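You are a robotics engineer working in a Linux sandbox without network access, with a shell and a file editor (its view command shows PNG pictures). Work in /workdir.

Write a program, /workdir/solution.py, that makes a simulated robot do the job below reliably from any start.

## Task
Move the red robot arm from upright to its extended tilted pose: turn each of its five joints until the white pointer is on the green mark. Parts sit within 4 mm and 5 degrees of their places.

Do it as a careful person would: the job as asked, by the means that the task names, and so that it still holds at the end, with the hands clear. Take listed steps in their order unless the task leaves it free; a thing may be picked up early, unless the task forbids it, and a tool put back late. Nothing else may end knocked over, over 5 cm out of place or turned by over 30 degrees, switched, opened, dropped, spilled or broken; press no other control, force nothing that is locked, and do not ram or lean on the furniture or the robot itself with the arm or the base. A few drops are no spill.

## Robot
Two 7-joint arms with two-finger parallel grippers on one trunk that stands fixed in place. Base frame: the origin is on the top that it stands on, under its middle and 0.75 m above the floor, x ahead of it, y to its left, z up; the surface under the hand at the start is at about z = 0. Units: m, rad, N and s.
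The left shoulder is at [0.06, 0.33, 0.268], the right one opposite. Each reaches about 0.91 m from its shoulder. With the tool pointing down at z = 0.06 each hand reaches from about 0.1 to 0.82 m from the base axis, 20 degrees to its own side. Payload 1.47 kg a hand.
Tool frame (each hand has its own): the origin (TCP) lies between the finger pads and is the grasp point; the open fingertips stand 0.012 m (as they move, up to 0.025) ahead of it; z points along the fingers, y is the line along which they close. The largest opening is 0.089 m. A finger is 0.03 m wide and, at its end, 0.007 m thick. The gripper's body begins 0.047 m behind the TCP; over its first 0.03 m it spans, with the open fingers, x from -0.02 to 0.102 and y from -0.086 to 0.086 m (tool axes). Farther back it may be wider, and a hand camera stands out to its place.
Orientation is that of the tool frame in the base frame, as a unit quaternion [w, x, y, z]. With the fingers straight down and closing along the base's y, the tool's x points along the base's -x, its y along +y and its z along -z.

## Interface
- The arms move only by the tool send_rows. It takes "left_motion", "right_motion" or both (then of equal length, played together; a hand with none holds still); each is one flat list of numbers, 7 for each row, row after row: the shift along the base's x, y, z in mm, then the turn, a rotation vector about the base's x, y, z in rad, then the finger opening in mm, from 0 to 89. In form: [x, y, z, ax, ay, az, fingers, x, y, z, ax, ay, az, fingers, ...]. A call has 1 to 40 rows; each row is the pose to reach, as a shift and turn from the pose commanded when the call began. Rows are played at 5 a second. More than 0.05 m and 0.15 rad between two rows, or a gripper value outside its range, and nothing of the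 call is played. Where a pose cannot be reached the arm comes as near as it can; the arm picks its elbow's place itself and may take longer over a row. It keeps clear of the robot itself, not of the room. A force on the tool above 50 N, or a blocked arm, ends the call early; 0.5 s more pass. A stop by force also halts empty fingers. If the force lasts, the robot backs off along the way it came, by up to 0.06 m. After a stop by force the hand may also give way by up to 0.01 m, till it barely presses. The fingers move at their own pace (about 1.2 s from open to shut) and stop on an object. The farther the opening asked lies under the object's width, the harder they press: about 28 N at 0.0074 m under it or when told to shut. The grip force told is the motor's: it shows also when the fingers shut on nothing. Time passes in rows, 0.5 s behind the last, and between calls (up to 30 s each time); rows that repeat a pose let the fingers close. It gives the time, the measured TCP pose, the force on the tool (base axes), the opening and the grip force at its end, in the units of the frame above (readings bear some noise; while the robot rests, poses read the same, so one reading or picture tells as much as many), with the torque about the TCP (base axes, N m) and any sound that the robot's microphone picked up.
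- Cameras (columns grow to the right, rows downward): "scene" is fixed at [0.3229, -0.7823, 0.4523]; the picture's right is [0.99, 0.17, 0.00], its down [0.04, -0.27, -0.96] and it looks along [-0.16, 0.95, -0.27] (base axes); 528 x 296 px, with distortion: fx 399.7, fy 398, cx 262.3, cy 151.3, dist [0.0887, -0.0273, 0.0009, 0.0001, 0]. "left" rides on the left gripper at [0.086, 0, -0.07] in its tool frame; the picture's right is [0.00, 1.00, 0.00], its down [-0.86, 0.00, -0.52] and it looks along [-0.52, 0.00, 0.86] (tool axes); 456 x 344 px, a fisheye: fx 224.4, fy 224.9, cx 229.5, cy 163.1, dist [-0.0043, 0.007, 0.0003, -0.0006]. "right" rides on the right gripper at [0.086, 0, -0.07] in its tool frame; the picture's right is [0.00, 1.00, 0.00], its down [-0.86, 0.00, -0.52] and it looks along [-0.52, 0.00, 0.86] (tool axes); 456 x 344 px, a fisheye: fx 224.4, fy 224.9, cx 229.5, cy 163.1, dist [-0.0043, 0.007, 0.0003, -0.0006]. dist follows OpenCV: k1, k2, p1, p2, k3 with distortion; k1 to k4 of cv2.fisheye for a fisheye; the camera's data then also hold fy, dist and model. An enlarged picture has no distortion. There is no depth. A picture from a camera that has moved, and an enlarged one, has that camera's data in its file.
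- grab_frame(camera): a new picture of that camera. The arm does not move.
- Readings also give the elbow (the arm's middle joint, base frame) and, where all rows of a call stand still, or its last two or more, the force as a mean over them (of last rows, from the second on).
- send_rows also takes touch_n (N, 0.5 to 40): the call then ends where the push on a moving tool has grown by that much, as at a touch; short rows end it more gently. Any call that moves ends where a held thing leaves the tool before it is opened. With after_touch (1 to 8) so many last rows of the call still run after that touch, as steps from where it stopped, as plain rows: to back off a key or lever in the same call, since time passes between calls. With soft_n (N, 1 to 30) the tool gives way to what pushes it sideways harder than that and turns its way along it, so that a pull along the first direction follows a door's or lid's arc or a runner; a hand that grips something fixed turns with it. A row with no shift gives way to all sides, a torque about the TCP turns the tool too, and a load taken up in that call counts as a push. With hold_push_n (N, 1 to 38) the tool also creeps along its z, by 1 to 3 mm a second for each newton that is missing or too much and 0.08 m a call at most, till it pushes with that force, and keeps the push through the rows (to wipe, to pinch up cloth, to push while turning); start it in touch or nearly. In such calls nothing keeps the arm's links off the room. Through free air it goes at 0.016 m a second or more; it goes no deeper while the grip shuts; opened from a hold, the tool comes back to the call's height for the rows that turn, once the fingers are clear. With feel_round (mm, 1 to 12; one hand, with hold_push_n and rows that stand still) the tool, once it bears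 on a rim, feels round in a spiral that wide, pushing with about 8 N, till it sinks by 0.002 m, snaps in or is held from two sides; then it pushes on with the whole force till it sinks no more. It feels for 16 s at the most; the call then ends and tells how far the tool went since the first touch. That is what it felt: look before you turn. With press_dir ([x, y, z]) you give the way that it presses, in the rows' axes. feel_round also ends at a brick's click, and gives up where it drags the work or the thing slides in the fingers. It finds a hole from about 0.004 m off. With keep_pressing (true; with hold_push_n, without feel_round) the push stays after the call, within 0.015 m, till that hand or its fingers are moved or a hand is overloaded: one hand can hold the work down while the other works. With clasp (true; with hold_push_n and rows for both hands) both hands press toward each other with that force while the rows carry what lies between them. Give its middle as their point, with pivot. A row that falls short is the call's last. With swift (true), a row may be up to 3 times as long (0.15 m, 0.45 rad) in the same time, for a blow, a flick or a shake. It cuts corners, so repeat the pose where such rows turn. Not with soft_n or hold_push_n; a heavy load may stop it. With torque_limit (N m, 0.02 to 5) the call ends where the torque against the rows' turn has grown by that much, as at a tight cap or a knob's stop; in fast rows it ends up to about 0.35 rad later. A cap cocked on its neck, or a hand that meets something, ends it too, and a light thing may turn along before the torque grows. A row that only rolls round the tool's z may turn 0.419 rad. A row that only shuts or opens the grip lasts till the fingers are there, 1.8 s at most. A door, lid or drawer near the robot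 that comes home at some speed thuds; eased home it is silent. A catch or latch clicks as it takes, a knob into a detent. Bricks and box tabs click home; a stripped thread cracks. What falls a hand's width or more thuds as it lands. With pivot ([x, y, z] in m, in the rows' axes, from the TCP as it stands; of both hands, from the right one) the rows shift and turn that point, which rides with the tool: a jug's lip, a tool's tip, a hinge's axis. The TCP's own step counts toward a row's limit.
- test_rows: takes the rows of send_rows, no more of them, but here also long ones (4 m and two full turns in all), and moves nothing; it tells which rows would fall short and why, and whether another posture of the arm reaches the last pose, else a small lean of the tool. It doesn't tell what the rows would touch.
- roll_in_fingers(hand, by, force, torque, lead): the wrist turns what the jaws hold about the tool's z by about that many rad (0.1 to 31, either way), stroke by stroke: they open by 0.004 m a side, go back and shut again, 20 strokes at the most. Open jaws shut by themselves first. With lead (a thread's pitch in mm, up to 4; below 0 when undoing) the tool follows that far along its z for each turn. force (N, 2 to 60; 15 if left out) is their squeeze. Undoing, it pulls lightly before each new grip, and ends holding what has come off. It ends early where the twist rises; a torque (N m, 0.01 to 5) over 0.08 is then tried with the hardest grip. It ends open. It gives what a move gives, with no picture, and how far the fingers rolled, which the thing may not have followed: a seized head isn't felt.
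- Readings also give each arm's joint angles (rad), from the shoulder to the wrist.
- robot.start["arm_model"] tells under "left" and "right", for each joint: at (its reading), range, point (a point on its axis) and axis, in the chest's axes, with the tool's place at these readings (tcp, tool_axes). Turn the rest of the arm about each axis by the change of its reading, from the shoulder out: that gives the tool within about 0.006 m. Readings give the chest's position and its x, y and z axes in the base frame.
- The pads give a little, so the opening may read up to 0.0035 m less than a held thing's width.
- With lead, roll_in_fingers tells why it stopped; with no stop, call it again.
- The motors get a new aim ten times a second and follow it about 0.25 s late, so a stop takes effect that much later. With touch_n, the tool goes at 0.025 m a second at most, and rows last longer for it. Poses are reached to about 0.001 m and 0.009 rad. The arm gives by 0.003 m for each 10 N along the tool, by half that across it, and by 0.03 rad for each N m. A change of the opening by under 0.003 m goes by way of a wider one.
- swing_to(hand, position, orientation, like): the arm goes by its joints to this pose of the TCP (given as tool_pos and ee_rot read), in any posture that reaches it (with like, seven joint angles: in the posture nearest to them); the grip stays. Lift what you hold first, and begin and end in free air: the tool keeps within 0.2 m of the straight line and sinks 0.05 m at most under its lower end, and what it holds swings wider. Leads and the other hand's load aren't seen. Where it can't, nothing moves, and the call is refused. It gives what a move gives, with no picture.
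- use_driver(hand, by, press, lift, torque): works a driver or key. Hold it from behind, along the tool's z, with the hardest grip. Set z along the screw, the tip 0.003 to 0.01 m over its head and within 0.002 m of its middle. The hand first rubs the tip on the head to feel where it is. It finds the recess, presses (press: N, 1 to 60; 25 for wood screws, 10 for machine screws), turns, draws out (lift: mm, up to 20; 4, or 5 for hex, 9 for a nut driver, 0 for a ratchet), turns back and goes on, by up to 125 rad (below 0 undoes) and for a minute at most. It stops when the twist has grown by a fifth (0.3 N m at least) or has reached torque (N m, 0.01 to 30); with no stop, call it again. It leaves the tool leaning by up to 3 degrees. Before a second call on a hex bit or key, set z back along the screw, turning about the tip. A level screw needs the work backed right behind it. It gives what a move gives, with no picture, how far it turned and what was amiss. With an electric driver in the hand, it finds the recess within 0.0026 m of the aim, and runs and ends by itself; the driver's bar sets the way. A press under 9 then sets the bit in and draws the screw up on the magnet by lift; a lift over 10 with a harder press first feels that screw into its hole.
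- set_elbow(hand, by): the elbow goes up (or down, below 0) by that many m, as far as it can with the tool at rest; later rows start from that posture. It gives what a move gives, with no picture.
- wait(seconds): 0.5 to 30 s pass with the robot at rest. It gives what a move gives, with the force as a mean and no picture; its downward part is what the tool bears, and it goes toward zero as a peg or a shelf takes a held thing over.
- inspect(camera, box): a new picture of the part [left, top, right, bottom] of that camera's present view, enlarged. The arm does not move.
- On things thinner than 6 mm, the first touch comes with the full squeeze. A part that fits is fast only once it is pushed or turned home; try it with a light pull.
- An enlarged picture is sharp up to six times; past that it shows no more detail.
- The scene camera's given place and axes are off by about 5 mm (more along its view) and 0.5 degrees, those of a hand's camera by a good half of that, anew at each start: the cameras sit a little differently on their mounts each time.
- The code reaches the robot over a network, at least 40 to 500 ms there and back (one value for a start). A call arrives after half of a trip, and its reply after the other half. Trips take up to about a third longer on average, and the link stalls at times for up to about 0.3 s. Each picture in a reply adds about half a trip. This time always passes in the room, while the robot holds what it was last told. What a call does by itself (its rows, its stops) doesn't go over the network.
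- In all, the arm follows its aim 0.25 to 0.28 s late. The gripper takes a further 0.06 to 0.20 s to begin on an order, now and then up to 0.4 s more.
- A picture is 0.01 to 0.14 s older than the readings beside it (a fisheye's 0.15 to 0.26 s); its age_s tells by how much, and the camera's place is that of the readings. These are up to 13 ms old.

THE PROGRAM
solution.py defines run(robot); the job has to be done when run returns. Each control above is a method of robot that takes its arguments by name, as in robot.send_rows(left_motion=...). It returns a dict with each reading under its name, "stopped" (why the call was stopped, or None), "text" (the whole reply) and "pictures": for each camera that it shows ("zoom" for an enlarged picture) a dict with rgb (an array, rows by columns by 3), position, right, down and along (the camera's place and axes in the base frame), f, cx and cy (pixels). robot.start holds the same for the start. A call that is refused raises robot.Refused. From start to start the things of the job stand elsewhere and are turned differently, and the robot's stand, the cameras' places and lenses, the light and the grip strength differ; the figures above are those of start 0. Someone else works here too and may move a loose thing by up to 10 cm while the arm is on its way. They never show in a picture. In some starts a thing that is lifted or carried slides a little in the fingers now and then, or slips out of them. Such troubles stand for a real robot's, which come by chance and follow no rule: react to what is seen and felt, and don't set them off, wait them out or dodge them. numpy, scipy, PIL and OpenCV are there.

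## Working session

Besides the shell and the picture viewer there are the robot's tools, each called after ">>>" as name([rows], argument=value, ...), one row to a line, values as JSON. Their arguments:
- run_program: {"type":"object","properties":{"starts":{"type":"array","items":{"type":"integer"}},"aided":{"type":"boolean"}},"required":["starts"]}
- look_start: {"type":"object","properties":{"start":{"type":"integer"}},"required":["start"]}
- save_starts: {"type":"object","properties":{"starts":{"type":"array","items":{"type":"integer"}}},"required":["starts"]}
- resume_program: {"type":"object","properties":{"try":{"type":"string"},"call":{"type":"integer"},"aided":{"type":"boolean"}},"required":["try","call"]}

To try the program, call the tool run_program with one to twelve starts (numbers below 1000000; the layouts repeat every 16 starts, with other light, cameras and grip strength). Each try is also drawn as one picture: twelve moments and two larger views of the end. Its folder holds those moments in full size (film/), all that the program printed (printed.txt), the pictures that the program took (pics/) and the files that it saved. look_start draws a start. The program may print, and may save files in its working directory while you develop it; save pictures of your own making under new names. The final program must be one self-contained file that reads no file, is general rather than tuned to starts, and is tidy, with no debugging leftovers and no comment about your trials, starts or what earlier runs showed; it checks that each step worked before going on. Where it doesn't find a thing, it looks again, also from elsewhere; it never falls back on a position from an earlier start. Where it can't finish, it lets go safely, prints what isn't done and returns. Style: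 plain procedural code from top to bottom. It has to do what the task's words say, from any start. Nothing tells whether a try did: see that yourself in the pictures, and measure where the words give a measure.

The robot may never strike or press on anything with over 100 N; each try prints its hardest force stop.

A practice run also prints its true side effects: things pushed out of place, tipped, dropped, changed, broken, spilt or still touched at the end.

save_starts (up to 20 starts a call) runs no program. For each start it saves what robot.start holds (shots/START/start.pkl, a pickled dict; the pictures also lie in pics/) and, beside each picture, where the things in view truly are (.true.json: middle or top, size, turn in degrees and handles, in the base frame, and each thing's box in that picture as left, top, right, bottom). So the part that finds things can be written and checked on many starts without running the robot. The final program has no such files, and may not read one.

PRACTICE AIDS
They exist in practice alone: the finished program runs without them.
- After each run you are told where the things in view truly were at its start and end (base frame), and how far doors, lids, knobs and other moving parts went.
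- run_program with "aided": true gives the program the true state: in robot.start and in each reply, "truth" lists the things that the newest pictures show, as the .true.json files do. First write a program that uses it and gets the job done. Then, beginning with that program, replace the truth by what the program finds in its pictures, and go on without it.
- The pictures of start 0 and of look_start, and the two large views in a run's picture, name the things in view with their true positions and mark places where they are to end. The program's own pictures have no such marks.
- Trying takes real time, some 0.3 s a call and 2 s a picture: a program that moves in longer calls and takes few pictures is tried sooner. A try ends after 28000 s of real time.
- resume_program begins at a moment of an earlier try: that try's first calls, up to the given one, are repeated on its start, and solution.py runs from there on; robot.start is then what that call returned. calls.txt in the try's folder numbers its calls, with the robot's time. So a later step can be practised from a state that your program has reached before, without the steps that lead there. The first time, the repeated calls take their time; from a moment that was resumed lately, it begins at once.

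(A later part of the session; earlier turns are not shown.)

```bash
cd /workdir; wc w/main.py; sed -n 1,330p w/main.py
```

```text
 1182  7768 59284 w/main.py
"""Turn the five joints of the small red arm until each white pointer is on its green mark.

The red arm is tracked by fitting a solid model of it to the edges in the pictures. Each joint is
turned by gripping the link behind it and moving the hand round that joint's axis.
"""
import itertools

import cv2
import numpy as np
from scipy.ndimage import minimum_filter1d
from scipy.spatial import ConvexHull
from scipy.spatial.transform import Rotation

HANDS = ('left', 'right')
JOINT_NAMES = ('turret', 'shoulder', 'elbow', 'wrist', 'claw roll')
BASE, TURRET, UPPER, FORE, WRIST, CLAW = range(6)
NONE, RED, DARK, GREY, LIGHT, WHITE = range(6)

# The estimate x: the base's position, tilt and yaw, the five joints, and each camera's mounting error.
JOINTS, CAMERAS, SIZE = slice(6, 11), {'scene': 11, 'left': 17, 'right': 23}, 29
UPRIGHT = np.radians([45, 0, 0, 0, 0])
JOINT_AXES = np.array([(0, 0, 1), (0, -1, 0), (0, -1, 0), (0, -1, 0), (-1, 0, 0)])
JOINT_SHIFTS = np.array([(0, 0, 0), (0, 0, .125), (0, 0, .13), (.12, 0, 0), (.044, 0, 0)])

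# Each dial: its scale, a strip of it under the pointer, and half the width of a mark in degrees.
SCALES = [np.radians(np.arange(low, high + 1)) for low, high in ((-100, 100), (-70, 25), (-30, 80), (-90, 60), (-30, 150))]
STRIPS = np.array([[(0, r, .0703) for r in (.046, .049, .052)], [(-r, -.0119, 0) for r in (.031, .034, .0365)],
                   [(0, .0133, r) for r in (.026, .029, .0315)], [(0, .0136, r) for r in (.0235, .0255, .0272)],
                   [(u, 0, .0172) for u in (-.009, -.006, -.003)]])
MARK_HALVES = (6, 6, 6, 8, 8)

AIM, ACCEPT = np.radians(2), np.radians(3.3)
GIVE = np.radians([.4, .6, 2, 1.8, .2])  # how far each joint lags behind the hand that turns it
HOVER = .06
ROOM = .008  # the least gap between the finished pose and our own mast and columns
PARK = np.array([1.1, -1.15, -.5, 1.9, -.3, 2.1, 2.2])


class GiveUp(Exception):
    pass


# ---------------------------------------------------------------- geometry

def rot(vector):
    return Rotation.from_rotvec(vector).as_matrix()


def frame(turn=(0, 0, 0), shift=(0, 0, 0)):
    pose = np.eye(4)
    pose[:3, :3], pose[:3, 3] = rot(turn), shift
    return pose


def carry(pose, points):
    return points @ np.swapaxes(pose[..., :3, :3], -1, -2) + pose[..., None, :3, 3]


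def backed(pose, distance):
    return pose @ frame(shift=(0, 0, -distance))


def difference(a, b):
    """The shift and the rotation vector that take pose a to pose b."""
    turn = Rotation.from_matrix(b[..., :3, :3] @ np.swapaxes(a[..., :3, :3], -1, -2)).as_rotvec()
    return b[..., :3, 3] - a[..., :3, 3], turn


# ---------------------------------------------------------------- the red arm

def prism(link, colour, axis, low, high, circles):
    """The hull of some circles (a, b, radius), drawn out along an axis of its link; all in mm."""
    angles = np.radians(np.arange(0, 360, 10))
    dots = np.concatenate([np.c_[a + r * np.cos(angles), b + r * np.sin(angles)] if r else [[a, b]]
                           for a, b, r in circles]) / 1000
    outline = dots[ConvexHull(dots).vertices]
    plane, axis = np.delete(np.eye(3), axis, 0), np.eye(3)[axis]
    sides = np.roll(outline, -1, 0) - outline
    lengths = np.linalg.norm(sides, axis=1)
    sides /= lengths[:, None]
    normals = np.c_[sides[:, 1], -sides[:, 0]]
    return dict(link=link, colour=colour, axis=axis, ends=(high / 1000, low / 1000), outline=outline @ plane,
                sides=sides @ plane, lengths=lengths, solid=high - low > 1.5 and colour != WHITE,
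                normals=np.r_[normals @ plane, [axis, -axis]],
                offsets=np.r_[(normals * outline).sum(1), high / 1000, -low / 1000])


def box(a0, a1, b0, b1, r=0):
    return [(a, b, r) for a in (a0 + r, a1 - r) for b in (b0 + r, b1 - r)]


PARTS = [
    prism(BASE, GREY, 2, 0, 11, box(-85, 85, -75, 75, 18)),
    prism(BASE, GREY, 2, 11, 66, [(0, 0, 55)]),
    prism(BASE, DARK, 2, 66, 70, [(0, 0, 56)]),
    prism(TURRET, RED, 2, 70, 82, [(0, 0, 39.6)]),
    prism(TURRET, RED, 1, -33, -15, [(0, 125, 25.4), (-25.4, 82, 0), (25.4, 82, 0)]),
    prism(TURRET, LIGHT, 1, -57, -33, box(-17, 17, 108, 142, 3)),
    prism(TURRET, DARK, 1, -14.6, -12.2, [(0, 125, 38.8)]),
    prism(UPPER, RED, 1, -11, 11, [(0, 0, 24.3), (0, 130, 21.2)]),
    prism(UPPER, DARK, 1, 11, 11.3, [(0, 39, 13.5), (0, 80.5, 13.5)]),
    prism(UPPER, LIGHT, 1, -29, -11, box(-13.7, 13.7, 116.3, 143.7, 3)),
    prism(UPPER, DARK, 1, 11.3, 13, [(0, 130, 33.8)]),
    prism(FORE, RED, 1, 14.5, 32.3, [(0, 0, 19.7), (120, 0, 15.6)]),
    prism(FORE, DARK, 1, 32.3, 32.6, [(36.3, 0, 9.7), (74.6, 0, 9.7)]),
    prism(WRIST, DARK, 1, 11, 13.3, [(0, 0, 28.6)]),
    prism(WRIST, RED, 1, -11, 11, [(0, 0, 15.7)]),
    prism(WRIST, RED, 1, -11, 11, box(0, 32, -13.5, 13.5)),
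    prism(WRIST, RED, 0, 32, 44, [(0, 0, 17)]),
    prism(CLAW, DARK, 0, 0, 10, [(0, 0, 17)]),
    prism(CLAW, DARK, 0, 10, 28, box(-22, 22, -10.3, 10.3, 2)),
    prism(CLAW, LIGHT, 0, 28, 56, box(9, 16, -6, 6)),
    prism(CLAW, LIGHT, 0, 28, 56, box(-16, -9, -6, 6)),
    prism(TURRET, WHITE, 2, 82, 83, [(-4.1, 26, 0), (4.1, 26, 0), (0, 45.4, 0)]),
    prism(TURRET, WHITE, 2, 71, 82, box(-1.2, 1.2, 39.6, 45.4)),
    prism(UPPER, WHITE, 1, 11, 12, [(-12, -4.1, 0), (-12, 4.1, 0), (-30.2, 0, 0)]),
    prism(UPPER, WHITE, 1, -11, 11, box(-30.2, -24.3, -1.2, 1.2)),
    prism(FORE, WHITE, 1, 32.3, 33.3, [(-4.1, 8, 0), (4.1, 8, 0), (0, 26.4, 0)]),
    prism(FORE, WHITE, 1, 14.5, 32.3, box(-1.2, 1.2, 19.7, 26.4)),
    prism(FORE, WHITE, 1, 32.3, 33.3, [(115.9, 6, 0), (124.1, 6, 0), (120, 22.1, 0)]),
    prism(FORE, WHITE, 1, 14.5, 32.3, box(118.8, 121.2, 15.6, 22.1)),
    prism(CLAW, WHITE, 2, 10.3, 10.7, box(11, 27, -1.5, 1.5)),
    prism(CLAW, WHITE, 2, 16.5, 17.5, [(0, 0, 0), (10, -4, 0), (10, 4, 0)]),
]
SOLIDS = [part for part in PARTS if part['solid']]

# Balls (link, centre, radius) that cover the links that sweep through the room.
RED_BALLS = [(UPPER, (0, 0, .13), .035), (FORE, (.045, .023, 0), .022), (FORE, (.085, .023, 0), .022),
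             (FORE, (.12, .023, 0), .022), (WRIST, (0, .005, 0), .029), (WRIST, (.035, 0, 0), .02),
             (CLAW, (.005, 0, 0), .018), (CLAW, (.02, .012, 0), .014), (CLAW, (.02, -.012, 0), .014),
             (CLAW, (.036, .012, 0), .008), (CLAW, (.036, -.012, 0), .008),
             (CLAW, (.05, .012, 0), .008), (CLAW, (.05, -.012, 0), .008)]


def link_frames(x):
    """Frames of the base and the five links: x ahead, y out of the dials, z up."""
    frames = [frame((x[3], x[4], 0), x[:3]) @ frame((0, 0, x[5]))]
    for angle, axis, shift in zip(x[JOINTS], JOINT_AXES, JOINT_SHIFTS):
        frames.append(frames[-1] @ frame(axis * angle, shift))
    return np.array(frames)


def dial_points(x, joint, angles):
    """Where a dial's strip for each of these angles lies. The wrist carries its dial, the others their pointers."""
    turns = -angles if joint + 1 == WRIST else angles - x[6 + joint]
    local = STRIPS[joint] @ np.swapaxes(rot(turns[:, None] * JOINT_AXES[joint]), 1, 2)
    return carry(link_frames(x)[joint + 1], local)


def placed(frames, links, spots):
    return np.einsum('nij,nj->ni', frames[links, :3, :3], spots) + frames[links, :3, 3]


def changed(x, index, value):
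    x = x.copy()
    x[index] = value
    return x


def cast(frames, eye, points):
    """Where the rays from the eye first meet the model (1 is at the points), and the colour there."""
    rays = points - eye
    depth, colour = np.full(len(rays), np.inf), np.full(len(rays), NONE)
    for part in PARTS:
        pose = frames[part['link']]
        normals = part['normals'] @ pose[:3, :3].T
        rate = rays @ normals.T + 1e-12
        t = (part['offsets'] - normals @ (eye - pose[:3, 3])) / rate
        enter, leave = np.where(rate < 0, t, 0).max(1), np.where(rate > 0, t, np.inf).min(1)
        hit = (enter < leave) & (enter < depth)
        depth[hit], colour[hit] = enter[hit], part['colour']
    return depth, colour


def distance_to_red(frames, points):
    nearest = np.full(points.shape[:-1], .2)
    for part in SOLIDS:
        pose = frames[part['link']]
        local = (points - pose[:3, 3]) @ pose[:3, :3]
        near = np.linalg.norm(local - part['outline'].mean(0), axis=-1) < .25
        sides = local[near] @ part['normals'].T - part['offsets']
        wall, cap = sides[:, :-2].max(1), sides[:, -2:].max(1)
        gap = np.hypot(np.maximum(wall, 0), np.maximum(cap, 0)) + np.minimum(np.maximum(wall, cap), 0)
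        nearest[near] = np.minimum(nearest[near], gap)
    return nearest


# ---------------------------------------------------------------- our own arms

def arm_model(start, hand):
    model = start['arm_model'][hand]
    chest, axes = np.array(start['chest position']), np.array(start['chest axes']).T
    tool = np.eye(4)
    tool[:3] = np.c_[axes @ np.array(model['tool_axes']).T, axes @ model['tcp'] + chest]
    axis = np.array(model['axis']) @ axes.T
    limits = np.array(model['range']) + [.1, -.1]
    limits[3], limits[5] = (.5, 2.95), (.3, 2.8)
    return dict(at=np.array(model['at']), limits=limits, point=np.array(model['point']) @ axes.T + chest,
                axis=axis / np.linalg.norm(axis, axis=1)[:, None], tool=tool, inward=-1 if hand == 'left' else 1)


def chain(arm, postures):
    """For each posture: the joints' points, their axes and the tool pose."""
    pose, points, axes = np.tile(np.eye(4), (len(postures), 1, 1)), [], []
    for k in range(7):
        points.append(pose[:, :3, :3] @ arm['point'][k] + pose[:, :3, 3])
        axes.append(pose[:, :3, :3] @ arm['axis'][k])
        step = np.tile(np.eye(4), (len(postures), 1, 1))
        step[:, :3, :3] = rot((postures[:, k:k + 1] - arm['at'][k]) * arm['axis'][k])
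        step[:, :3, 3] = arm['point'][k] - step[:, :3, :3] @ arm['point'][k]
        pose = pose @ step
    return np.stack(points, 1), np.stack(axes, 1), pose @ arm['tool']


def solve(arm, goals, postures, rounds):
    """Postures near the given ones that reach the goals, and which of them do."""
    for _ in range(rounds):
        points, axes, tool = chain(arm, postures)
        shift, turn = difference(tool, goals)
        miss = np.c_[shift, .3 * turn]
        slope = np.concatenate([np.cross(axes, tool[:, None, :3, 3] - points), .3 * axes], 2)
        push = np.linalg.solve(np.swapaxes(slope, 1, 2) @ slope + 1e-4 * np.eye(6), miss[..., None])
        step = (slope @ push)[..., 0]
        postures = np.clip(postures + step / np.maximum(1, abs(step).max(1, keepdims=True) / .4), *arm['limits'].T)
    return postures, np.linalg.norm(miss, axis=1) < .002


def tool_balls(opening):
    """Balls (x, y, z, radius, margin) that cover the gripper, in the tool frame."""
    tip, balls = .025 - .013 * (opening / .089) ** 2, []
    for side in (-1, 1):
        y = side * opening / 2
        balls += [(x, y + side * .004, z, .004, .002) for x in (-.011, 0, .011) for z in (tip - .004, tip - .016)]
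        balls += [(x, y + side * .007, tip - z, .007, .002) for x in (-.008, .008) for z in (.028, .04)]
        balls += [(0, y + side * .018, tip - .056, .015, .003), (0, side * .058, -.068, .02, .003)]
        balls += [(0, side * y, -.068, .022, .003) for y in (.012, .036)]
        balls += [(0, side * .026, z, .036, .005) for z in (-.095, -.125)]
    return np.array(balls + [(.086, 0, -.072, .02, .008), (.058, 0, -.098, .012, .008), (-.046, 0, -.115, .026, .008),
                             (0, 0, -.165, .043, .012), (0, 0, -.21, .043, .012), (0, 0, -.255, .048, .012)])


def arm_balls(arm, postures, opening):
    """Centres, radii and margins of the balls that cover an arm; the first five are its column and shoulder."""
    points, axes, tool = chain(arm, postures)
    shoulder, elbow, wrist = points[:, 1], points[:, 3], points[:, 4]
    housing = shoulder + arm['inward'] * .052 * axes[:, 1]
    outward = -arm['inward'] * axes[:, 3]
    links = [(shoulder * [1, 1, z], .052, .005) for z in (.4, .68)] + [(shoulder, .052, .005), (housing, .055, .005)]
    links += [((shoulder + housing) / 2 - [0, 0, .02], .064, .005)]
    links += [(housing + (points[:, 2] - shoulder) * .3, .06, .015)]
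    links += [(shoulder + (points[:, 2] - shoulder) * t, .06, .015) for t in (.45, .7)]
    links += [(elbow, .075, .015), (elbow + .06 * outward, .06, .015)]
    links += [(elbow + (wrist - elbow) * t, r, .015) for t, r in ((.25, .085), (.45, .07), (.65, .06), (.85, .06))]
    links += [(wrist, .062, .012)]
    hand = tool_balls(opening)
    centres = np.concatenate([np.stack([c for c, _, _ in links], 1), carry(tool, hand[:, :3])], 1)
    return centres, np.r_[[r for _, r, _ in links], hand[:, 3]], np.r_[[m for _, _, m in links], hand[:, 4]]


def distance_to_box(points, low, high):
    return np.linalg.norm(points - np.clip(points, low, high), axis=-1)


def distance_to_mast(points):
    foot, lean = np.array([-.005, 0, .11]), np.array([-.24, 0, .971])
    along = np.clip((points - foot) @ lean, 0, 1)
    pole = np.linalg.norm(points - foot - along[..., None] * lean, axis=-1) - .017
    return np.minimum(pole, distance_to_box(points, (-.075, -.042, 0), (.065, .042, .115)))


def distance_to_room(points, x):
    """Distance to our mast, to the zones of screens, lamp, computer and keyboard, and to what may lie on the desk."""
    zones = (((.55, -2, 0), (2, 2, 2)), ((.34, -2, .665), (2, 2, 2)),
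             ((.37, -2, 0), (2, -.255, .21)), ((.37, -2, 0), (2, 2, .08)))
    desk = points[..., 2] - .08 * (np.linalg.norm(points[..., :2] - x[:2], axis=-1) > .2)
    return np.min([desk, distance_to_mast(points)] + [distance_to_box(points, *zone) for zone in zones], axis=0)


def distance_to_balls(points, centres, radii):
    return (np.linalg.norm(points[..., None, :] - centres[..., None, :, :], axis=-1) - radii).min(-1)


def parked_balls(job, hand):
    centres, radii, _ = arm_balls(job['arms'][hand], job['parked'].get(hand, PARK)[None], .089)
    return centres[0], radii


def gaps(job, hand, postures, opening, x):
    """For each posture, the room beyond the margins: from the hand and the links to the red arm, and to all else."""
    centres, radii, margins = arm_balls(job['arms'][hand], postures, opening)
    red = distance_to_red(link_frames(x), centres) - radii - margins
    moving, radii = centres[:, 6:], radii[6:]
    idle = distance_to_balls(moving, *parked_balls(job, other_hand(hand))) - .02
    room = np.minimum(distance_to_room(moving, x), idle) - radii - .008
    own = distance_to_balls(moving[:, 8:], centres[:, :8], np.full(8, .06)) - radii[8:] - .01
    return np.c_[red[:, 15:].min(1), red[:, 6:15].min(1), np.c_[red[:, :6], room, own].min(1)]


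def clearance(job, hand, postures, opening, x):
    return (gaps(job, hand, postures, opening, x) * [3, 1, 1]).min(1)


def roomy(arm, postures):
    """Which postures hold the tool well away from the arm's own column, where a swing keeps to them."""
    points, _, tool = chain(arm, postures)
    return np.linalg.norm(tool[:, :2, 3] - points[:, 1, :2], axis=1) > .17


def red_clearance(job, x):
    """The room between the red arm and what stands fixed, our own columns included."""
    links, spots, radii = (np.array(column) for column in zip(*RED_BALLS))
    centres = placed(link_frames(x), links, spots)
    rooms = [distance_to_mast(centres)] + [distance_to_balls(centres, *parked_balls(job, hand)) for hand in HANDS]
    return (np.min(rooms, axis=0) - radii).min()


def goal_room(job, x):
    return red_clearance(job, changed(x, JOINTS, job['marks']))


def other_hand(hand):
    return HANDS[1 - HANDS.index(hand)]


# ---------------------------------------------------------------- seeing

def camera_frame(view, x):
    pose, slot = np.eye(4), CAMERAS[view['camera']]
    pose[:3] = np.c_[view['right'], view['down'], view['along'], view['position']]
    return pose @ frame(x[slot + 3:slot + 6], x[slot:slot + 3])
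```

```bash
cd /workdir; sed -n 330,760p w/main.py
```

```text
    return pose @ frame(x[slot + 3:slot + 6], x[slot:slot + 3])


def pixels(lens, camera, points):
    x, y, z = np.moveaxis((points - camera[:3, 3]) @ camera[:3, :3], -1, 0)
    k = lens.get('dist')
    if lens.get('model') == 'fisheye':
        r = np.hypot(x, y) + 1e-9
        t = np.arctan2(r, z)
        scale = t * (1 + k[0] * t ** 2 + k[1] * t ** 4 + k[2] * t ** 6 + k[3] * t ** 8) / r
    else:
        scale = 1 / np.maximum(z, 1e-3)
        if k is not None:
            r2 = np.minimum((x * x + y * y) * scale ** 2, 1.5)
            scale = scale * (1 + k[0] * r2 + k[1] * r2 ** 2)
    return np.stack([lens['cx'] + lens['f'] * x * scale, lens['cy'] + lens.get('fy', lens['f']) * y * scale], -1)


def sample(image, uv):
    uv = uv.astype(np.float32)
    return cv2.remap(image, uv[..., 0], uv[..., 1], cv2.INTER_LINEAR, borderMode=cv2.BORDER_REPLICATE)


def redness(rgb):
    r, g, b = np.moveaxis(rgb, -1, 0)
    return np.clip(((r - np.maximum(g, b) - .5 * abs(g - b)) / (r + 12) - .22) / .16, 0, 1)


def greenness(rgb):
    r, g, b = np.moveaxis(rgb, -1, 0)
    return np.clip(((g - np.maximum(r, b)) / (g + 15) - .1) / .2, 0, 1)


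def likeness(rgb, colour):
    red = redness(rgb)
    plain = np.clip((.55 - np.ptp(rgb, axis=-1) / (rgb.max(-1) + 20)) / .15, 0, 1) * (1 - red)
    return np.select([colour[:, None] == NONE, colour[:, None] == RED], [1 - red, red], plain)


def in_sight(view, x, points, slack=.0012):
    """Which points lie in the picture, hidden neither by the red arm nor by our own arms."""
    camera = camera_frame(view, x)
    eye, uv = camera[:3, 3], pixels(view, camera, points)
    seen = (uv > 4).all(1) & (uv < np.array(view['rgb'].shape[1::-1]) - 5).all(1)
    rays = points[seen] - eye
    centres, radii = view['balls']
    centres, lengths = centres - eye, np.linalg.norm(rays, axis=1)
    apart = np.linalg.norm(centres, axis=1)
    along = np.clip(rays @ centres.T / lengths[:, None], 0, lengths[:, None])
    blocked = (apart ** 2 - along ** 2 < radii ** 2) & (along < lengths[:, None])
    blocked &= (apart > radii + .005) | (view['camera'] == 'scene')
    seen[seen] = ~blocked.any(1) & (cast(link_frames(x), eye, points[seen])[0] > 1 - slack / lengths)
    return seen


def edge_points(frames, eye, step):
    """Points on the outlines of the parts as seen from the eye: place, direction and link."""
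    spots, ways, links = [], [], []
    for part in PARTS:
        pose = frames[part['link']]
        front = part['normals'] @ ((eye - pose[:3, 3]) @ pose[:3, :3]) > part['offsets']
        walls = front[:-2]
        pitch = step / 2 if part['colour'] == WHITE else step
        starts = np.r_[0, np.cumsum(part['lengths'])]
        along = np.arange(pitch / 2, starts[-1], pitch)
        side = np.searchsorted(starts, along) - 1
        rim = part['outline'][side] + part['sides'][side] * (along - starts[side])[:, None]
        lines = [(rim[walls[side] != cap] + level * part['axis'], part['sides'][side][walls[side] != cap])
                 for level, cap in zip(part['ends'], front[-2:])]
        levels = np.arange(part['ends'][1] + pitch / 2, part['ends'][0] - pitch / 4, pitch)[:, None] * part['axis']
        lines += [(corner + levels, np.tile(part['axis'], (len(levels), 1)))
                  for corner in part['outline'][walls != np.roll(walls, 1)]]
        for spot, way in lines:
            spots.append(spot)
            ways.append(way)
            links.append(np.full(len(spot), part['link']))
    return np.concatenate(spots), np.concatenate(ways), np.concatenate(links)


def match_edges(view, x, reach):
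    """Search across each of the model's edges for a step between the colours expected there."""
    frames, camera = link_frames(x), camera_frame(view, x)
    eye = camera[:3, 3]
    spots, ways, links = edge_points(frames, eye, .003 if reach < .005 else .005)
    keep = in_sight(view, x, placed(frames, links, spots))
    spots, ways, links = spots[keep], ways[keep], links[keep]
    points, ahead = placed(frames, links, spots), placed(frames, links, spots + ways * 1e-4)
    size = np.linalg.norm(points - eye, axis=1) / view['f']
    across = np.cross(ahead - points, points - eye)
    across *= (size / np.linalg.norm(across, axis=1))[:, None]
    far_a, a, b, far_b = (cast(frames, eye, points + k * across)[1] for k in (-2.5, -.3, .3, 2.5))
    keep = (a != b) & (((a == far_a) & (b == far_b)) | (a == WHITE) | (b == WHITE))
    sure = (a == RED) | (b == RED)
    keep &= sure | (reach < .007)
    if keep.sum() < 5:
        return None
    spots, links, points, ahead, across, size, a, b, sure = (
        v[keep] for v in (spots, links, points, ahead, across, size, a, b, sure))
    uv = pixels(view, camera, points)
    tangent = pixels(view, camera, ahead) - uv
    normal = np.c_[tangent[:, 1], -tangent[:, 0]] / np.linalg.norm(tangent, axis=1)[:, None]
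    normal *= np.sign((normal * (pixels(view, camera, points + across) - uv)).sum(1))[:, None]

    span = int(2 * np.clip(reach / np.median(size), 2.5, 60))
    steps = np.arange(-span - 5, span + 6) / 2
    line = sample(view['image'], uv[:, None] + steps[:, None] * normal[:, None])
    jump = np.linalg.norm(line[:, 6:-2] - line[:, 2:-6], axis=2)
    before, after, middle = line[:, 1:-9], line[:, 9:-1], jump[:, 1:-1]
    shade = np.array([0, 0, -1, 0, 0, 1])
    brighter = (shade[b] - shade[a]) * ((a > RED) & (b > RED))
    score = likeness(before, a) * likeness(after, b) * ((after - before).sum(2) * brighter[:, None] >= 0)
    score *= (middle >= jump[:, :-2]) & (middle >= jump[:, 2:]) & (middle > 8)
    score *= np.sqrt(np.minimum(middle / 40, 1)) * (1 - 2 * (steps[5:-5] / span) ** 2)
    best = score.argmax(1)
    left, top, right = (jump[np.arange(len(best)), best + k] for k in range(3))
    offset = steps[5:-5][best] + .25 * (left - right) / np.minimum(left - 2 * top + right, -1e-6)
    found = score.max(1) > .25
    return dict(view=view, spots=spots, links=links, normal=normal, size=size, found=found, sure=sure,
                goal=(uv * normal).sum(1) + offset * found, noise=np.hypot(.5, .0003 / size))


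def misses(edges, x):
    points = placed(link_frames(x), edges['links'], edges['spots'])
    return (pixels(edges['view'], camera_frame(edges['view'], x), points) * edges['normal']).sum(1) - edges['goal']


def fit(views, prior, spread, reaches):
    """One update of the estimate from the pictures; also the share of each link's edges that agree with it."""
    x, trust = prior.copy(), np.linalg.inv(spread)
    for reach in reaches:
        matches = [edges for edges in (match_edges(view, x, reach) for view in views) if edges]
        for edges in matches:
            slot, now = CAMERAS[edges['view']['camera']], misses(edges, x)
            edges['slope'] = np.zeros((len(now), SIZE))
            for k in [*range(11), *range(slot, slot + 6)]:
                edges['slope'][:, k] = (misses(edges, changed(x, k, x[k] + 1e-5)) - now) / 1e-5
        for _ in range(4):
            info, pull = trust.copy(), trust @ (prior - x)
            for edges in matches:
                miss, scale = misses(edges, x), np.maximum(edges['noise'], reach / 3 / edges['size'])
                weight = edges['found'] * (1 + edges['sure']) / 2 / (1 + (miss / scale) ** 2) ** 2 / (4 * edges['noise']) ** 2
                info += edges['slope'].T @ (edges['slope'] * weight[:, None])
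                pull -= edges['slope'].T @ (miss * weight)
            x = x + np.linalg.solve(info, pull)
    agree, total = np.zeros(6), np.zeros(6)
    for edges in matches:
        close = abs(misses(edges, x)) < np.maximum(2 * edges['noise'], .0012 / edges['size'])
        np.add.at(agree, edges['links'], edges['found'] & close)
        np.add.at(total, edges['links'], 1)
    return dict(x=x, spread=np.linalg.inv(info), agree=agree, total=total)


def plausible(result):
    agree, total = result['agree'], result['total']
    return agree.sum() > max(150, .55 * total.sum()) and (agree[UPPER:] + 10 > .33 * total[UPPER:]).all()


def red_cover(views, points):
    """For each set of points inside red parts, how red the pictures are there."""
    score = 0
    for view in views:
        red = cv2.GaussianBlur(redness(view['image']), (0, 0), view['f'] / 150)
        uv = np.clip(pixels(view, camera_frame(view, np.zeros(SIZE)), points) + 1.5, 0, np.array(red.shape[::-1]) + 1).astype(int)
        score = score + np.pad(red, 1)[uv[..., 1], uv[..., 0]]
    return np.sqrt(score + .3).mean(-1)


def red_probes(x, last=WRIST):
    probes = [(TURRET, (0, 0, .08)), (TURRET, (0, -.024, .1)), (WRIST, (0, 0, 0)), (WRIST, (.02, 0, 0)), (WRIST, (.038, 0, 0))]
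    probes += [(UPPER, (u, 0, z)) for u in (-.014, .014) for z in (0, .04, .08, .12)]
    probes += [(FORE, (u, .023, z)) for u in (.02, .05, .08, .11) for z in (-.011, .011)]
    links, spots = (np.array(column) for column in zip(*probes))
    return placed(link_frames(x), links[links <= last], spots[links <= last])


def base_guesses(views, x):
    """The likeliest places and turns of the base anywhere between our arms, for the joint angles in x."""
    probes = red_probes(changed(x, slice(0, 6), (0, 0, .012, 0, 0, 0)))
    places = np.array(list(itertools.product(np.arange(.06, .5, .012), np.arange(-.33, .34, .012), [0])))
    yaws = np.radians(np.arange(0, 360, 7.5))
    scores = np.array([red_cover(views, places[:, None] + probes @ rot((0, 0, yaw)).T) for yaw in yaws])
    for _ in range(4):
        turn, place = np.unravel_index(scores.argmax(), scores.shape)
        yield changed(x, slice(0, 6), (*places[place, :2], .012, 0, 0, yaws[turn]))
        scores[np.ix_(np.cos(yaws - yaws[turn]) > .95, np.linalg.norm(places - places[place], axis=1) < .03)] = 0


def joint_guesses(views, x):
    """The likeliest joint angles for the base in x, found link by link."""
    beam = [x]
    for joint, width in enumerate((40, 120, 15, 2)):
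        tried = [changed(guess, 6 + joint, angle) for guess in beam for angle in SCALES[joint][::6]]
        scores = red_cover(views, np.array([red_probes(guess, joint + 1) for guess in tried]))
        beam = [tried[k] for k in np.argsort(-scores)[:width]]
    for guess, roll in itertools.product(beam, (0, -.45, .45)):
        yield changed(guess, 10, guess[10] + roll)


def take(job, camera, centre=None, radius=None):
    """A whole picture, or an enlarged one of the ball round a point; None if that is out of view."""
    robot, lens = job['robot'], job['robot'].start['pictures'][camera]
    if centre is None:
        picture = robot.grab_frame(camera=camera)['pictures'][camera]
    else:
        pose = job['mounts'][camera] if camera == 'scene' else tool_pose(job, camera) @ job['mounts'][camera]
        size = np.array(lens['rgb'].shape[1::-1])
        half = np.clip(lens['f'] * radius / np.linalg.norm(centre - pose[:3, 3]), 25, 95)
        middle = pixels(lens, pose, centre)
        corners = np.clip([middle - half, middle + half], 0, size).astype(int)
        if (corners[1] - corners[0]).min() < half:
            return None
        picture = robot.inspect(camera=camera, box=corners.ravel().tolist())['pictures']['zoom']
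    balls = [arm_balls(job['arms'][hand], posture(job, hand)[None], job['now'][hand + '_opening']) for hand in HANDS]
    return dict(picture, camera=camera, image=cv2.GaussianBlur(picture['rgb'].astype(np.float32), (0, 0), .6),
                balls=(np.concatenate([b[0][0] for b in balls]), np.concatenate([b[1] for b in balls]) + .004))


def close_ups(job, camera):
    frames = link_frames(job['x'])
    lower, upper = placed(frames, [BASE, FORE], np.array([(0, 0, .085), (.095, .01, 0)]))
    if camera == 'scene':
        return [take(job, camera, lower, .095), take(job, camera, upper, .09)]
    return [take(job, camera, lower, .115), take(job, camera, upper, .135)]


def loosen(job, base, joints):
    """Allow for the base having moved by about so many m, and the joints by so many rad."""
    doubt = np.r_[base, base, base / 2, [base * 5] * 3, np.broadcast_to(joints, 5), [1e-4] * 18]
    job['spread'] = job['spread'] + np.diag(doubt ** 2)


def look(job, hand, focus=None):
    """Update the estimate from this hand's camera and the scene camera; search afresh if it no longer fits."""
    job['now'] = job['robot'].wait(seconds=.5)
    views = close_ups(job, hand) if focus is None else [take(job, hand), take(job, hand, focus, .08)]
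    views = [view for view in views + close_ups(job, 'scene') if view]
    loosen(job, .0007, .003)
    result = fit(views, job['x'], job['spread'], (.008, .004, .0025, .0015))
    if plausible(result):
        job.update(x=result['x'], spread=result['spread'])
        read_dials(job, views)
        return True
    return refind(job, views + [take(job, camera) for camera in CAMERAS])


def refind(job, views):
    """Fit from many first guesses: the last estimate, a turn cut short, the base elsewhere, the joints otherwise."""
    loosen(job, .012, .03)
    x, whole = job['x'], [view for view in views if 'model' in view]
    guesses = [x] if job['found'] else []
    if job['turned']:
        joint, before = job['turned']
        guesses += [changed(x, 6 + joint, before + (x[6 + joint] - before) * share) for share in (.8, .6, .4, .2, 0)]
    best = None
    for guess in itertools.chain(guesses, base_guesses(whole, x), joint_guesses(whole, x) if job['found'] else []):
        result = fit(views, guess, job['spread'], (.025, .016, .01, .006, .004, .0025, .0015))
        if plausible(result) and (best is None or result['agree'].sum() > best['agree'].sum()):
            best = result
            if best['agree'].sum() > .7 * best['total'].sum() and (best['agree'] + 5 > .55 * best['total']).all():
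                break
    if best:
        job.update(x=best['x'], spread=best['spread'], found=True, turned=None)
    return best is not None


def read_dials(job, views):
    """Add up how green each degree of each dial looks, and put each mark where that speaks most for it."""
    x = job['x']
    for joint, scale in enumerate(SCALES):
        points = dial_points(x, joint, scale)
        green, weight = job['dials'][joint]
        for view in views:
            camera = camera_frame(view, x)
            uv = pixels(view, camera, points)
            along, across = np.gradient(uv, axis=0), np.gradient(uv, axis=1)
            area = abs(along[..., 0] * across[..., 1] - along[..., 1] * across[..., 0])
            sharp = np.minimum(area / (np.linalg.norm(across, axis=2) + 1e-9), 1.5) ** 2 * np.minimum(area, 1)
            sharp *= minimum_filter1d(in_sight(view, x, points.reshape(-1, 3), .0003).reshape(sharp.shape), 5, axis=0)
            green += (sharp * greenness(sample(view['image'], uv))).sum(1)
            weight += sharp.sum(1)
        half = MARK_HALVES[joint]
        window = np.exp(-(np.arange(-2 * half, 2 * half + 1) / (1.1 * half)) ** 6)
        score = np.convolve((green - .35 * weight) / (weight + .25), window, 'same')
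        best = (score - 1.2 * abs(scale - x[6 + joint])).argmax()
        near = abs(scale - scale[best]) < .1
        seen = np.pad(weight, 2 * half)[best + half - 2:best + 3 * half + 3] > .5
        job['marks'][joint] = scale[near & (score > score[near].max() - .1)].mean()
        job['glimpsed'][joint] = (green / (weight + .3))[near].sum() > 1.5
        job['read'][joint] = score[best] > .5 * half and seen[:4].all() and seen[-4:].all()


# ---------------------------------------------------------------- moving

def posture(job, hand):
    return np.array(job['now'][hand + '_joint angles'])


def tool_pose(job, hand):
    w, x, y, z = job['now'][hand + '_ee_rot']
    return frame(Rotation.from_quat([x, y, z, w]).as_rotvec(), job['now'][hand + '_tool_pos'])


def rows_for(start, poses, opening):
    rows, last = [], start
    for pose in poses:
        shift, turn = difference(last, pose)
        count = int(max(np.linalg.norm(shift) / .025, np.linalg.norm(turn) / .1)) + 1
        for t in np.arange(1, count + 1) / count:
            between = frame(turn * t, last[:3, 3] + shift * t)
            between[:3, :3] = between[:3, :3] @ last[:3, :3]
            offset, angle = difference(start, between)
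            rows += [*offset * 1000, *angle, opening * 1000]
        last = pose
    return [float(value) for value in rows]


def move(job, hand, poses, opening, **guard):
    """Go through the poses in straight lines; False if the move was stopped."""
    job['now'] = job['robot'].send_rows(**{hand + '_motion': rows_for(job['aim'][hand], poses, opening)}, **guard)
    job['aim'][hand] = tool_pose(job, hand) if job['now']['stopped'] else poses[-1]
    return not job['now']['stopped']


def set_fingers(job, hand, opening):
    move(job, hand, [job['aim'][hand]], opening)


def swing(job, hand, target, pose):
    x, y, z, w = Rotation.from_matrix(pose[:3, :3]).as_quat().tolist()
    try:
        job['now'] = job['robot'].swing_to(hand=hand, position=pose[:3, 3].tolist(), orientation=[w, x, y, z],
                                           like=target.tolist())
    except job['robot'].Refused:
        return False
    job['aim'][hand] = tool_pose(job, hand) if job['now']['stopped'] else pose
    return not job['now']['stopped']


def clear_routes(job, hand, target, care):
    """Lists of postures that lead from the present one to the target through free air, the plainest first.

    Away from its ends a route must leave more and more room; care, from 1 down to 0, tells how much.
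    """
    arm, opening = job['arms'][hand], job['now'][hand + '_opening']
    stops, checked = [posture(job, hand), target], {}
    ends = np.minimum(gaps(job, hand, np.array(stops), opening, job['x']), .012)
    top = placed(link_frames(job['x']), [FORE, WRIST, CLAW], np.array([(0, 0, .03), (0, 0, .03), (.056, 0, 0)]))[:, 2].max()

    def add(postures):
        postures = postures[roomy(arm, postures)]
        stops.extend(postures)
        return range(len(stops) - len(postures), len(stops))

    def above(end):
        poses = np.repeat(chain(arm, end[None])[2], 5, 0)
        poses[0] = backed(poses[0], .05)
        poses[1:, 2, 3] = np.maximum(poses[1:, 2, 3] + .02, top + np.array([.08, .09, .15, .09]))
        poses[2:, 0, 3] = np.minimum(poses[2:, 0, 3], (.27, .25, .2))
        return add(solve(arm, poses, np.tile(end, (5, 1)), 15)[0])

    def clear(a, b):
        if (a, b) not in checked:
            way = np.linspace(stops[a], stops[b], int(abs(stops[b] - stops[a]).max() / .06) + 3)
            away = [abs((way - end) * [1, 1, 1, 1, .7, .7, .3]).max(1, keepdims=True) for end in stops[:2]]
            wanted = np.minimum(*(gap + care * distance * [.08, .08, .03] for gap, distance in zip(ends, away)))
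            wanted = np.minimum(wanted, care * np.array([.04, .04, .02]) - [0, 0, .008]) - .004
            checked[a, b] = (gaps(job, hand, way, opening, job['x']) > wanted).all()
        return checked[a, b]

    firsts, lasts = above(stops[0]), above(target)
    middles = (stops[0] + target) / 2 + [0, -.25, 0, 0, 0, .25, 0] + job['dice'].normal(0, .3, (20, 7))
    middles = add(np.r_[np.clip(middles, *arm['limits'].T), [PARK]])
    for vias in ((), (firsts,), (lasts,), (firsts, lasts), (middles,), (firsts, middles, lasts)):
        for route in itertools.product([0], *vias, [1]):
            if all(clear(a, b) for a, b in zip(route, route[1:])):
                yield [stops[k] for k in route[1:]]


def travel(job, hand, target, pose=None):
    """Swing an arm to a posture; where there is no route, or a swing goes otherwise than planned, try another."""
    failures = 0
    for care in (1, 1, .6, .6, .3, 0):
        route = next(itertools.islice(clear_routes(job, hand, target, care), failures, None), [])
        for stop in route:
            last = stop is route[-1]
            if not swing(job, hand, stop, pose if last and pose is not None else chain(job['arms'][hand], stop[None])[2][0]):
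                failures += 1
                break
            if last:
                return True
            if abs(posture(job, hand) - stop).max() > .25:
                break
    return False


def park(job, hand):
    """Take an arm out of the way; if no swing is clear, first feel a way up and toward its own shoulder."""
    for _ in range(3):
        if hand in job['parked']:
            return
        if travel(job, hand, PARK):
            rise = chain(job['arms'][hand], PARK[None])[0][0, 3, 2] - job['now'][hand + '_elbow'][2]
            if abs(rise) > .03:
                job['now'] = job['robot'].set_elbow(hand=hand, by=float(rise))
            job['parked'][hand] = posture(job, hand)
        else:
            place = job['aim'][hand][:3, 3]
            higher = (min(place[0], max(place[0] - .04, .26)), place[1], min(place[2] + .07, .45))
            move(job, hand, [changed(job['aim'][hand], (slice(3), 3), higher)], job['now'][hand + '_opening'], touch_n=6)
    if hand not in job['parked']:
        raise GiveUp(f'the {hand} arm found no clear way back')


def bring(job, option, opening):
    """Park the idle arm and bring the other to the option's pose with its fingers so far open."""
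    hand = option['hand']
    park(job, other_hand(hand))
    job['parked'].pop(hand, None)
    job['hand'] = hand

    def set_if_free(room):
        if abs(job['now'][hand + '_opening'] - opening) > .004:
            if clearance(job, hand, posture(job, hand)[None], opening, job['x']) > room:
                set_fingers(job, hand, opening)

    set_if_free(.008)
    arrived = travel(job, hand, option['posture'], option['pose'])
    set_if_free(0 if arrived else 1)
    return arrived
```

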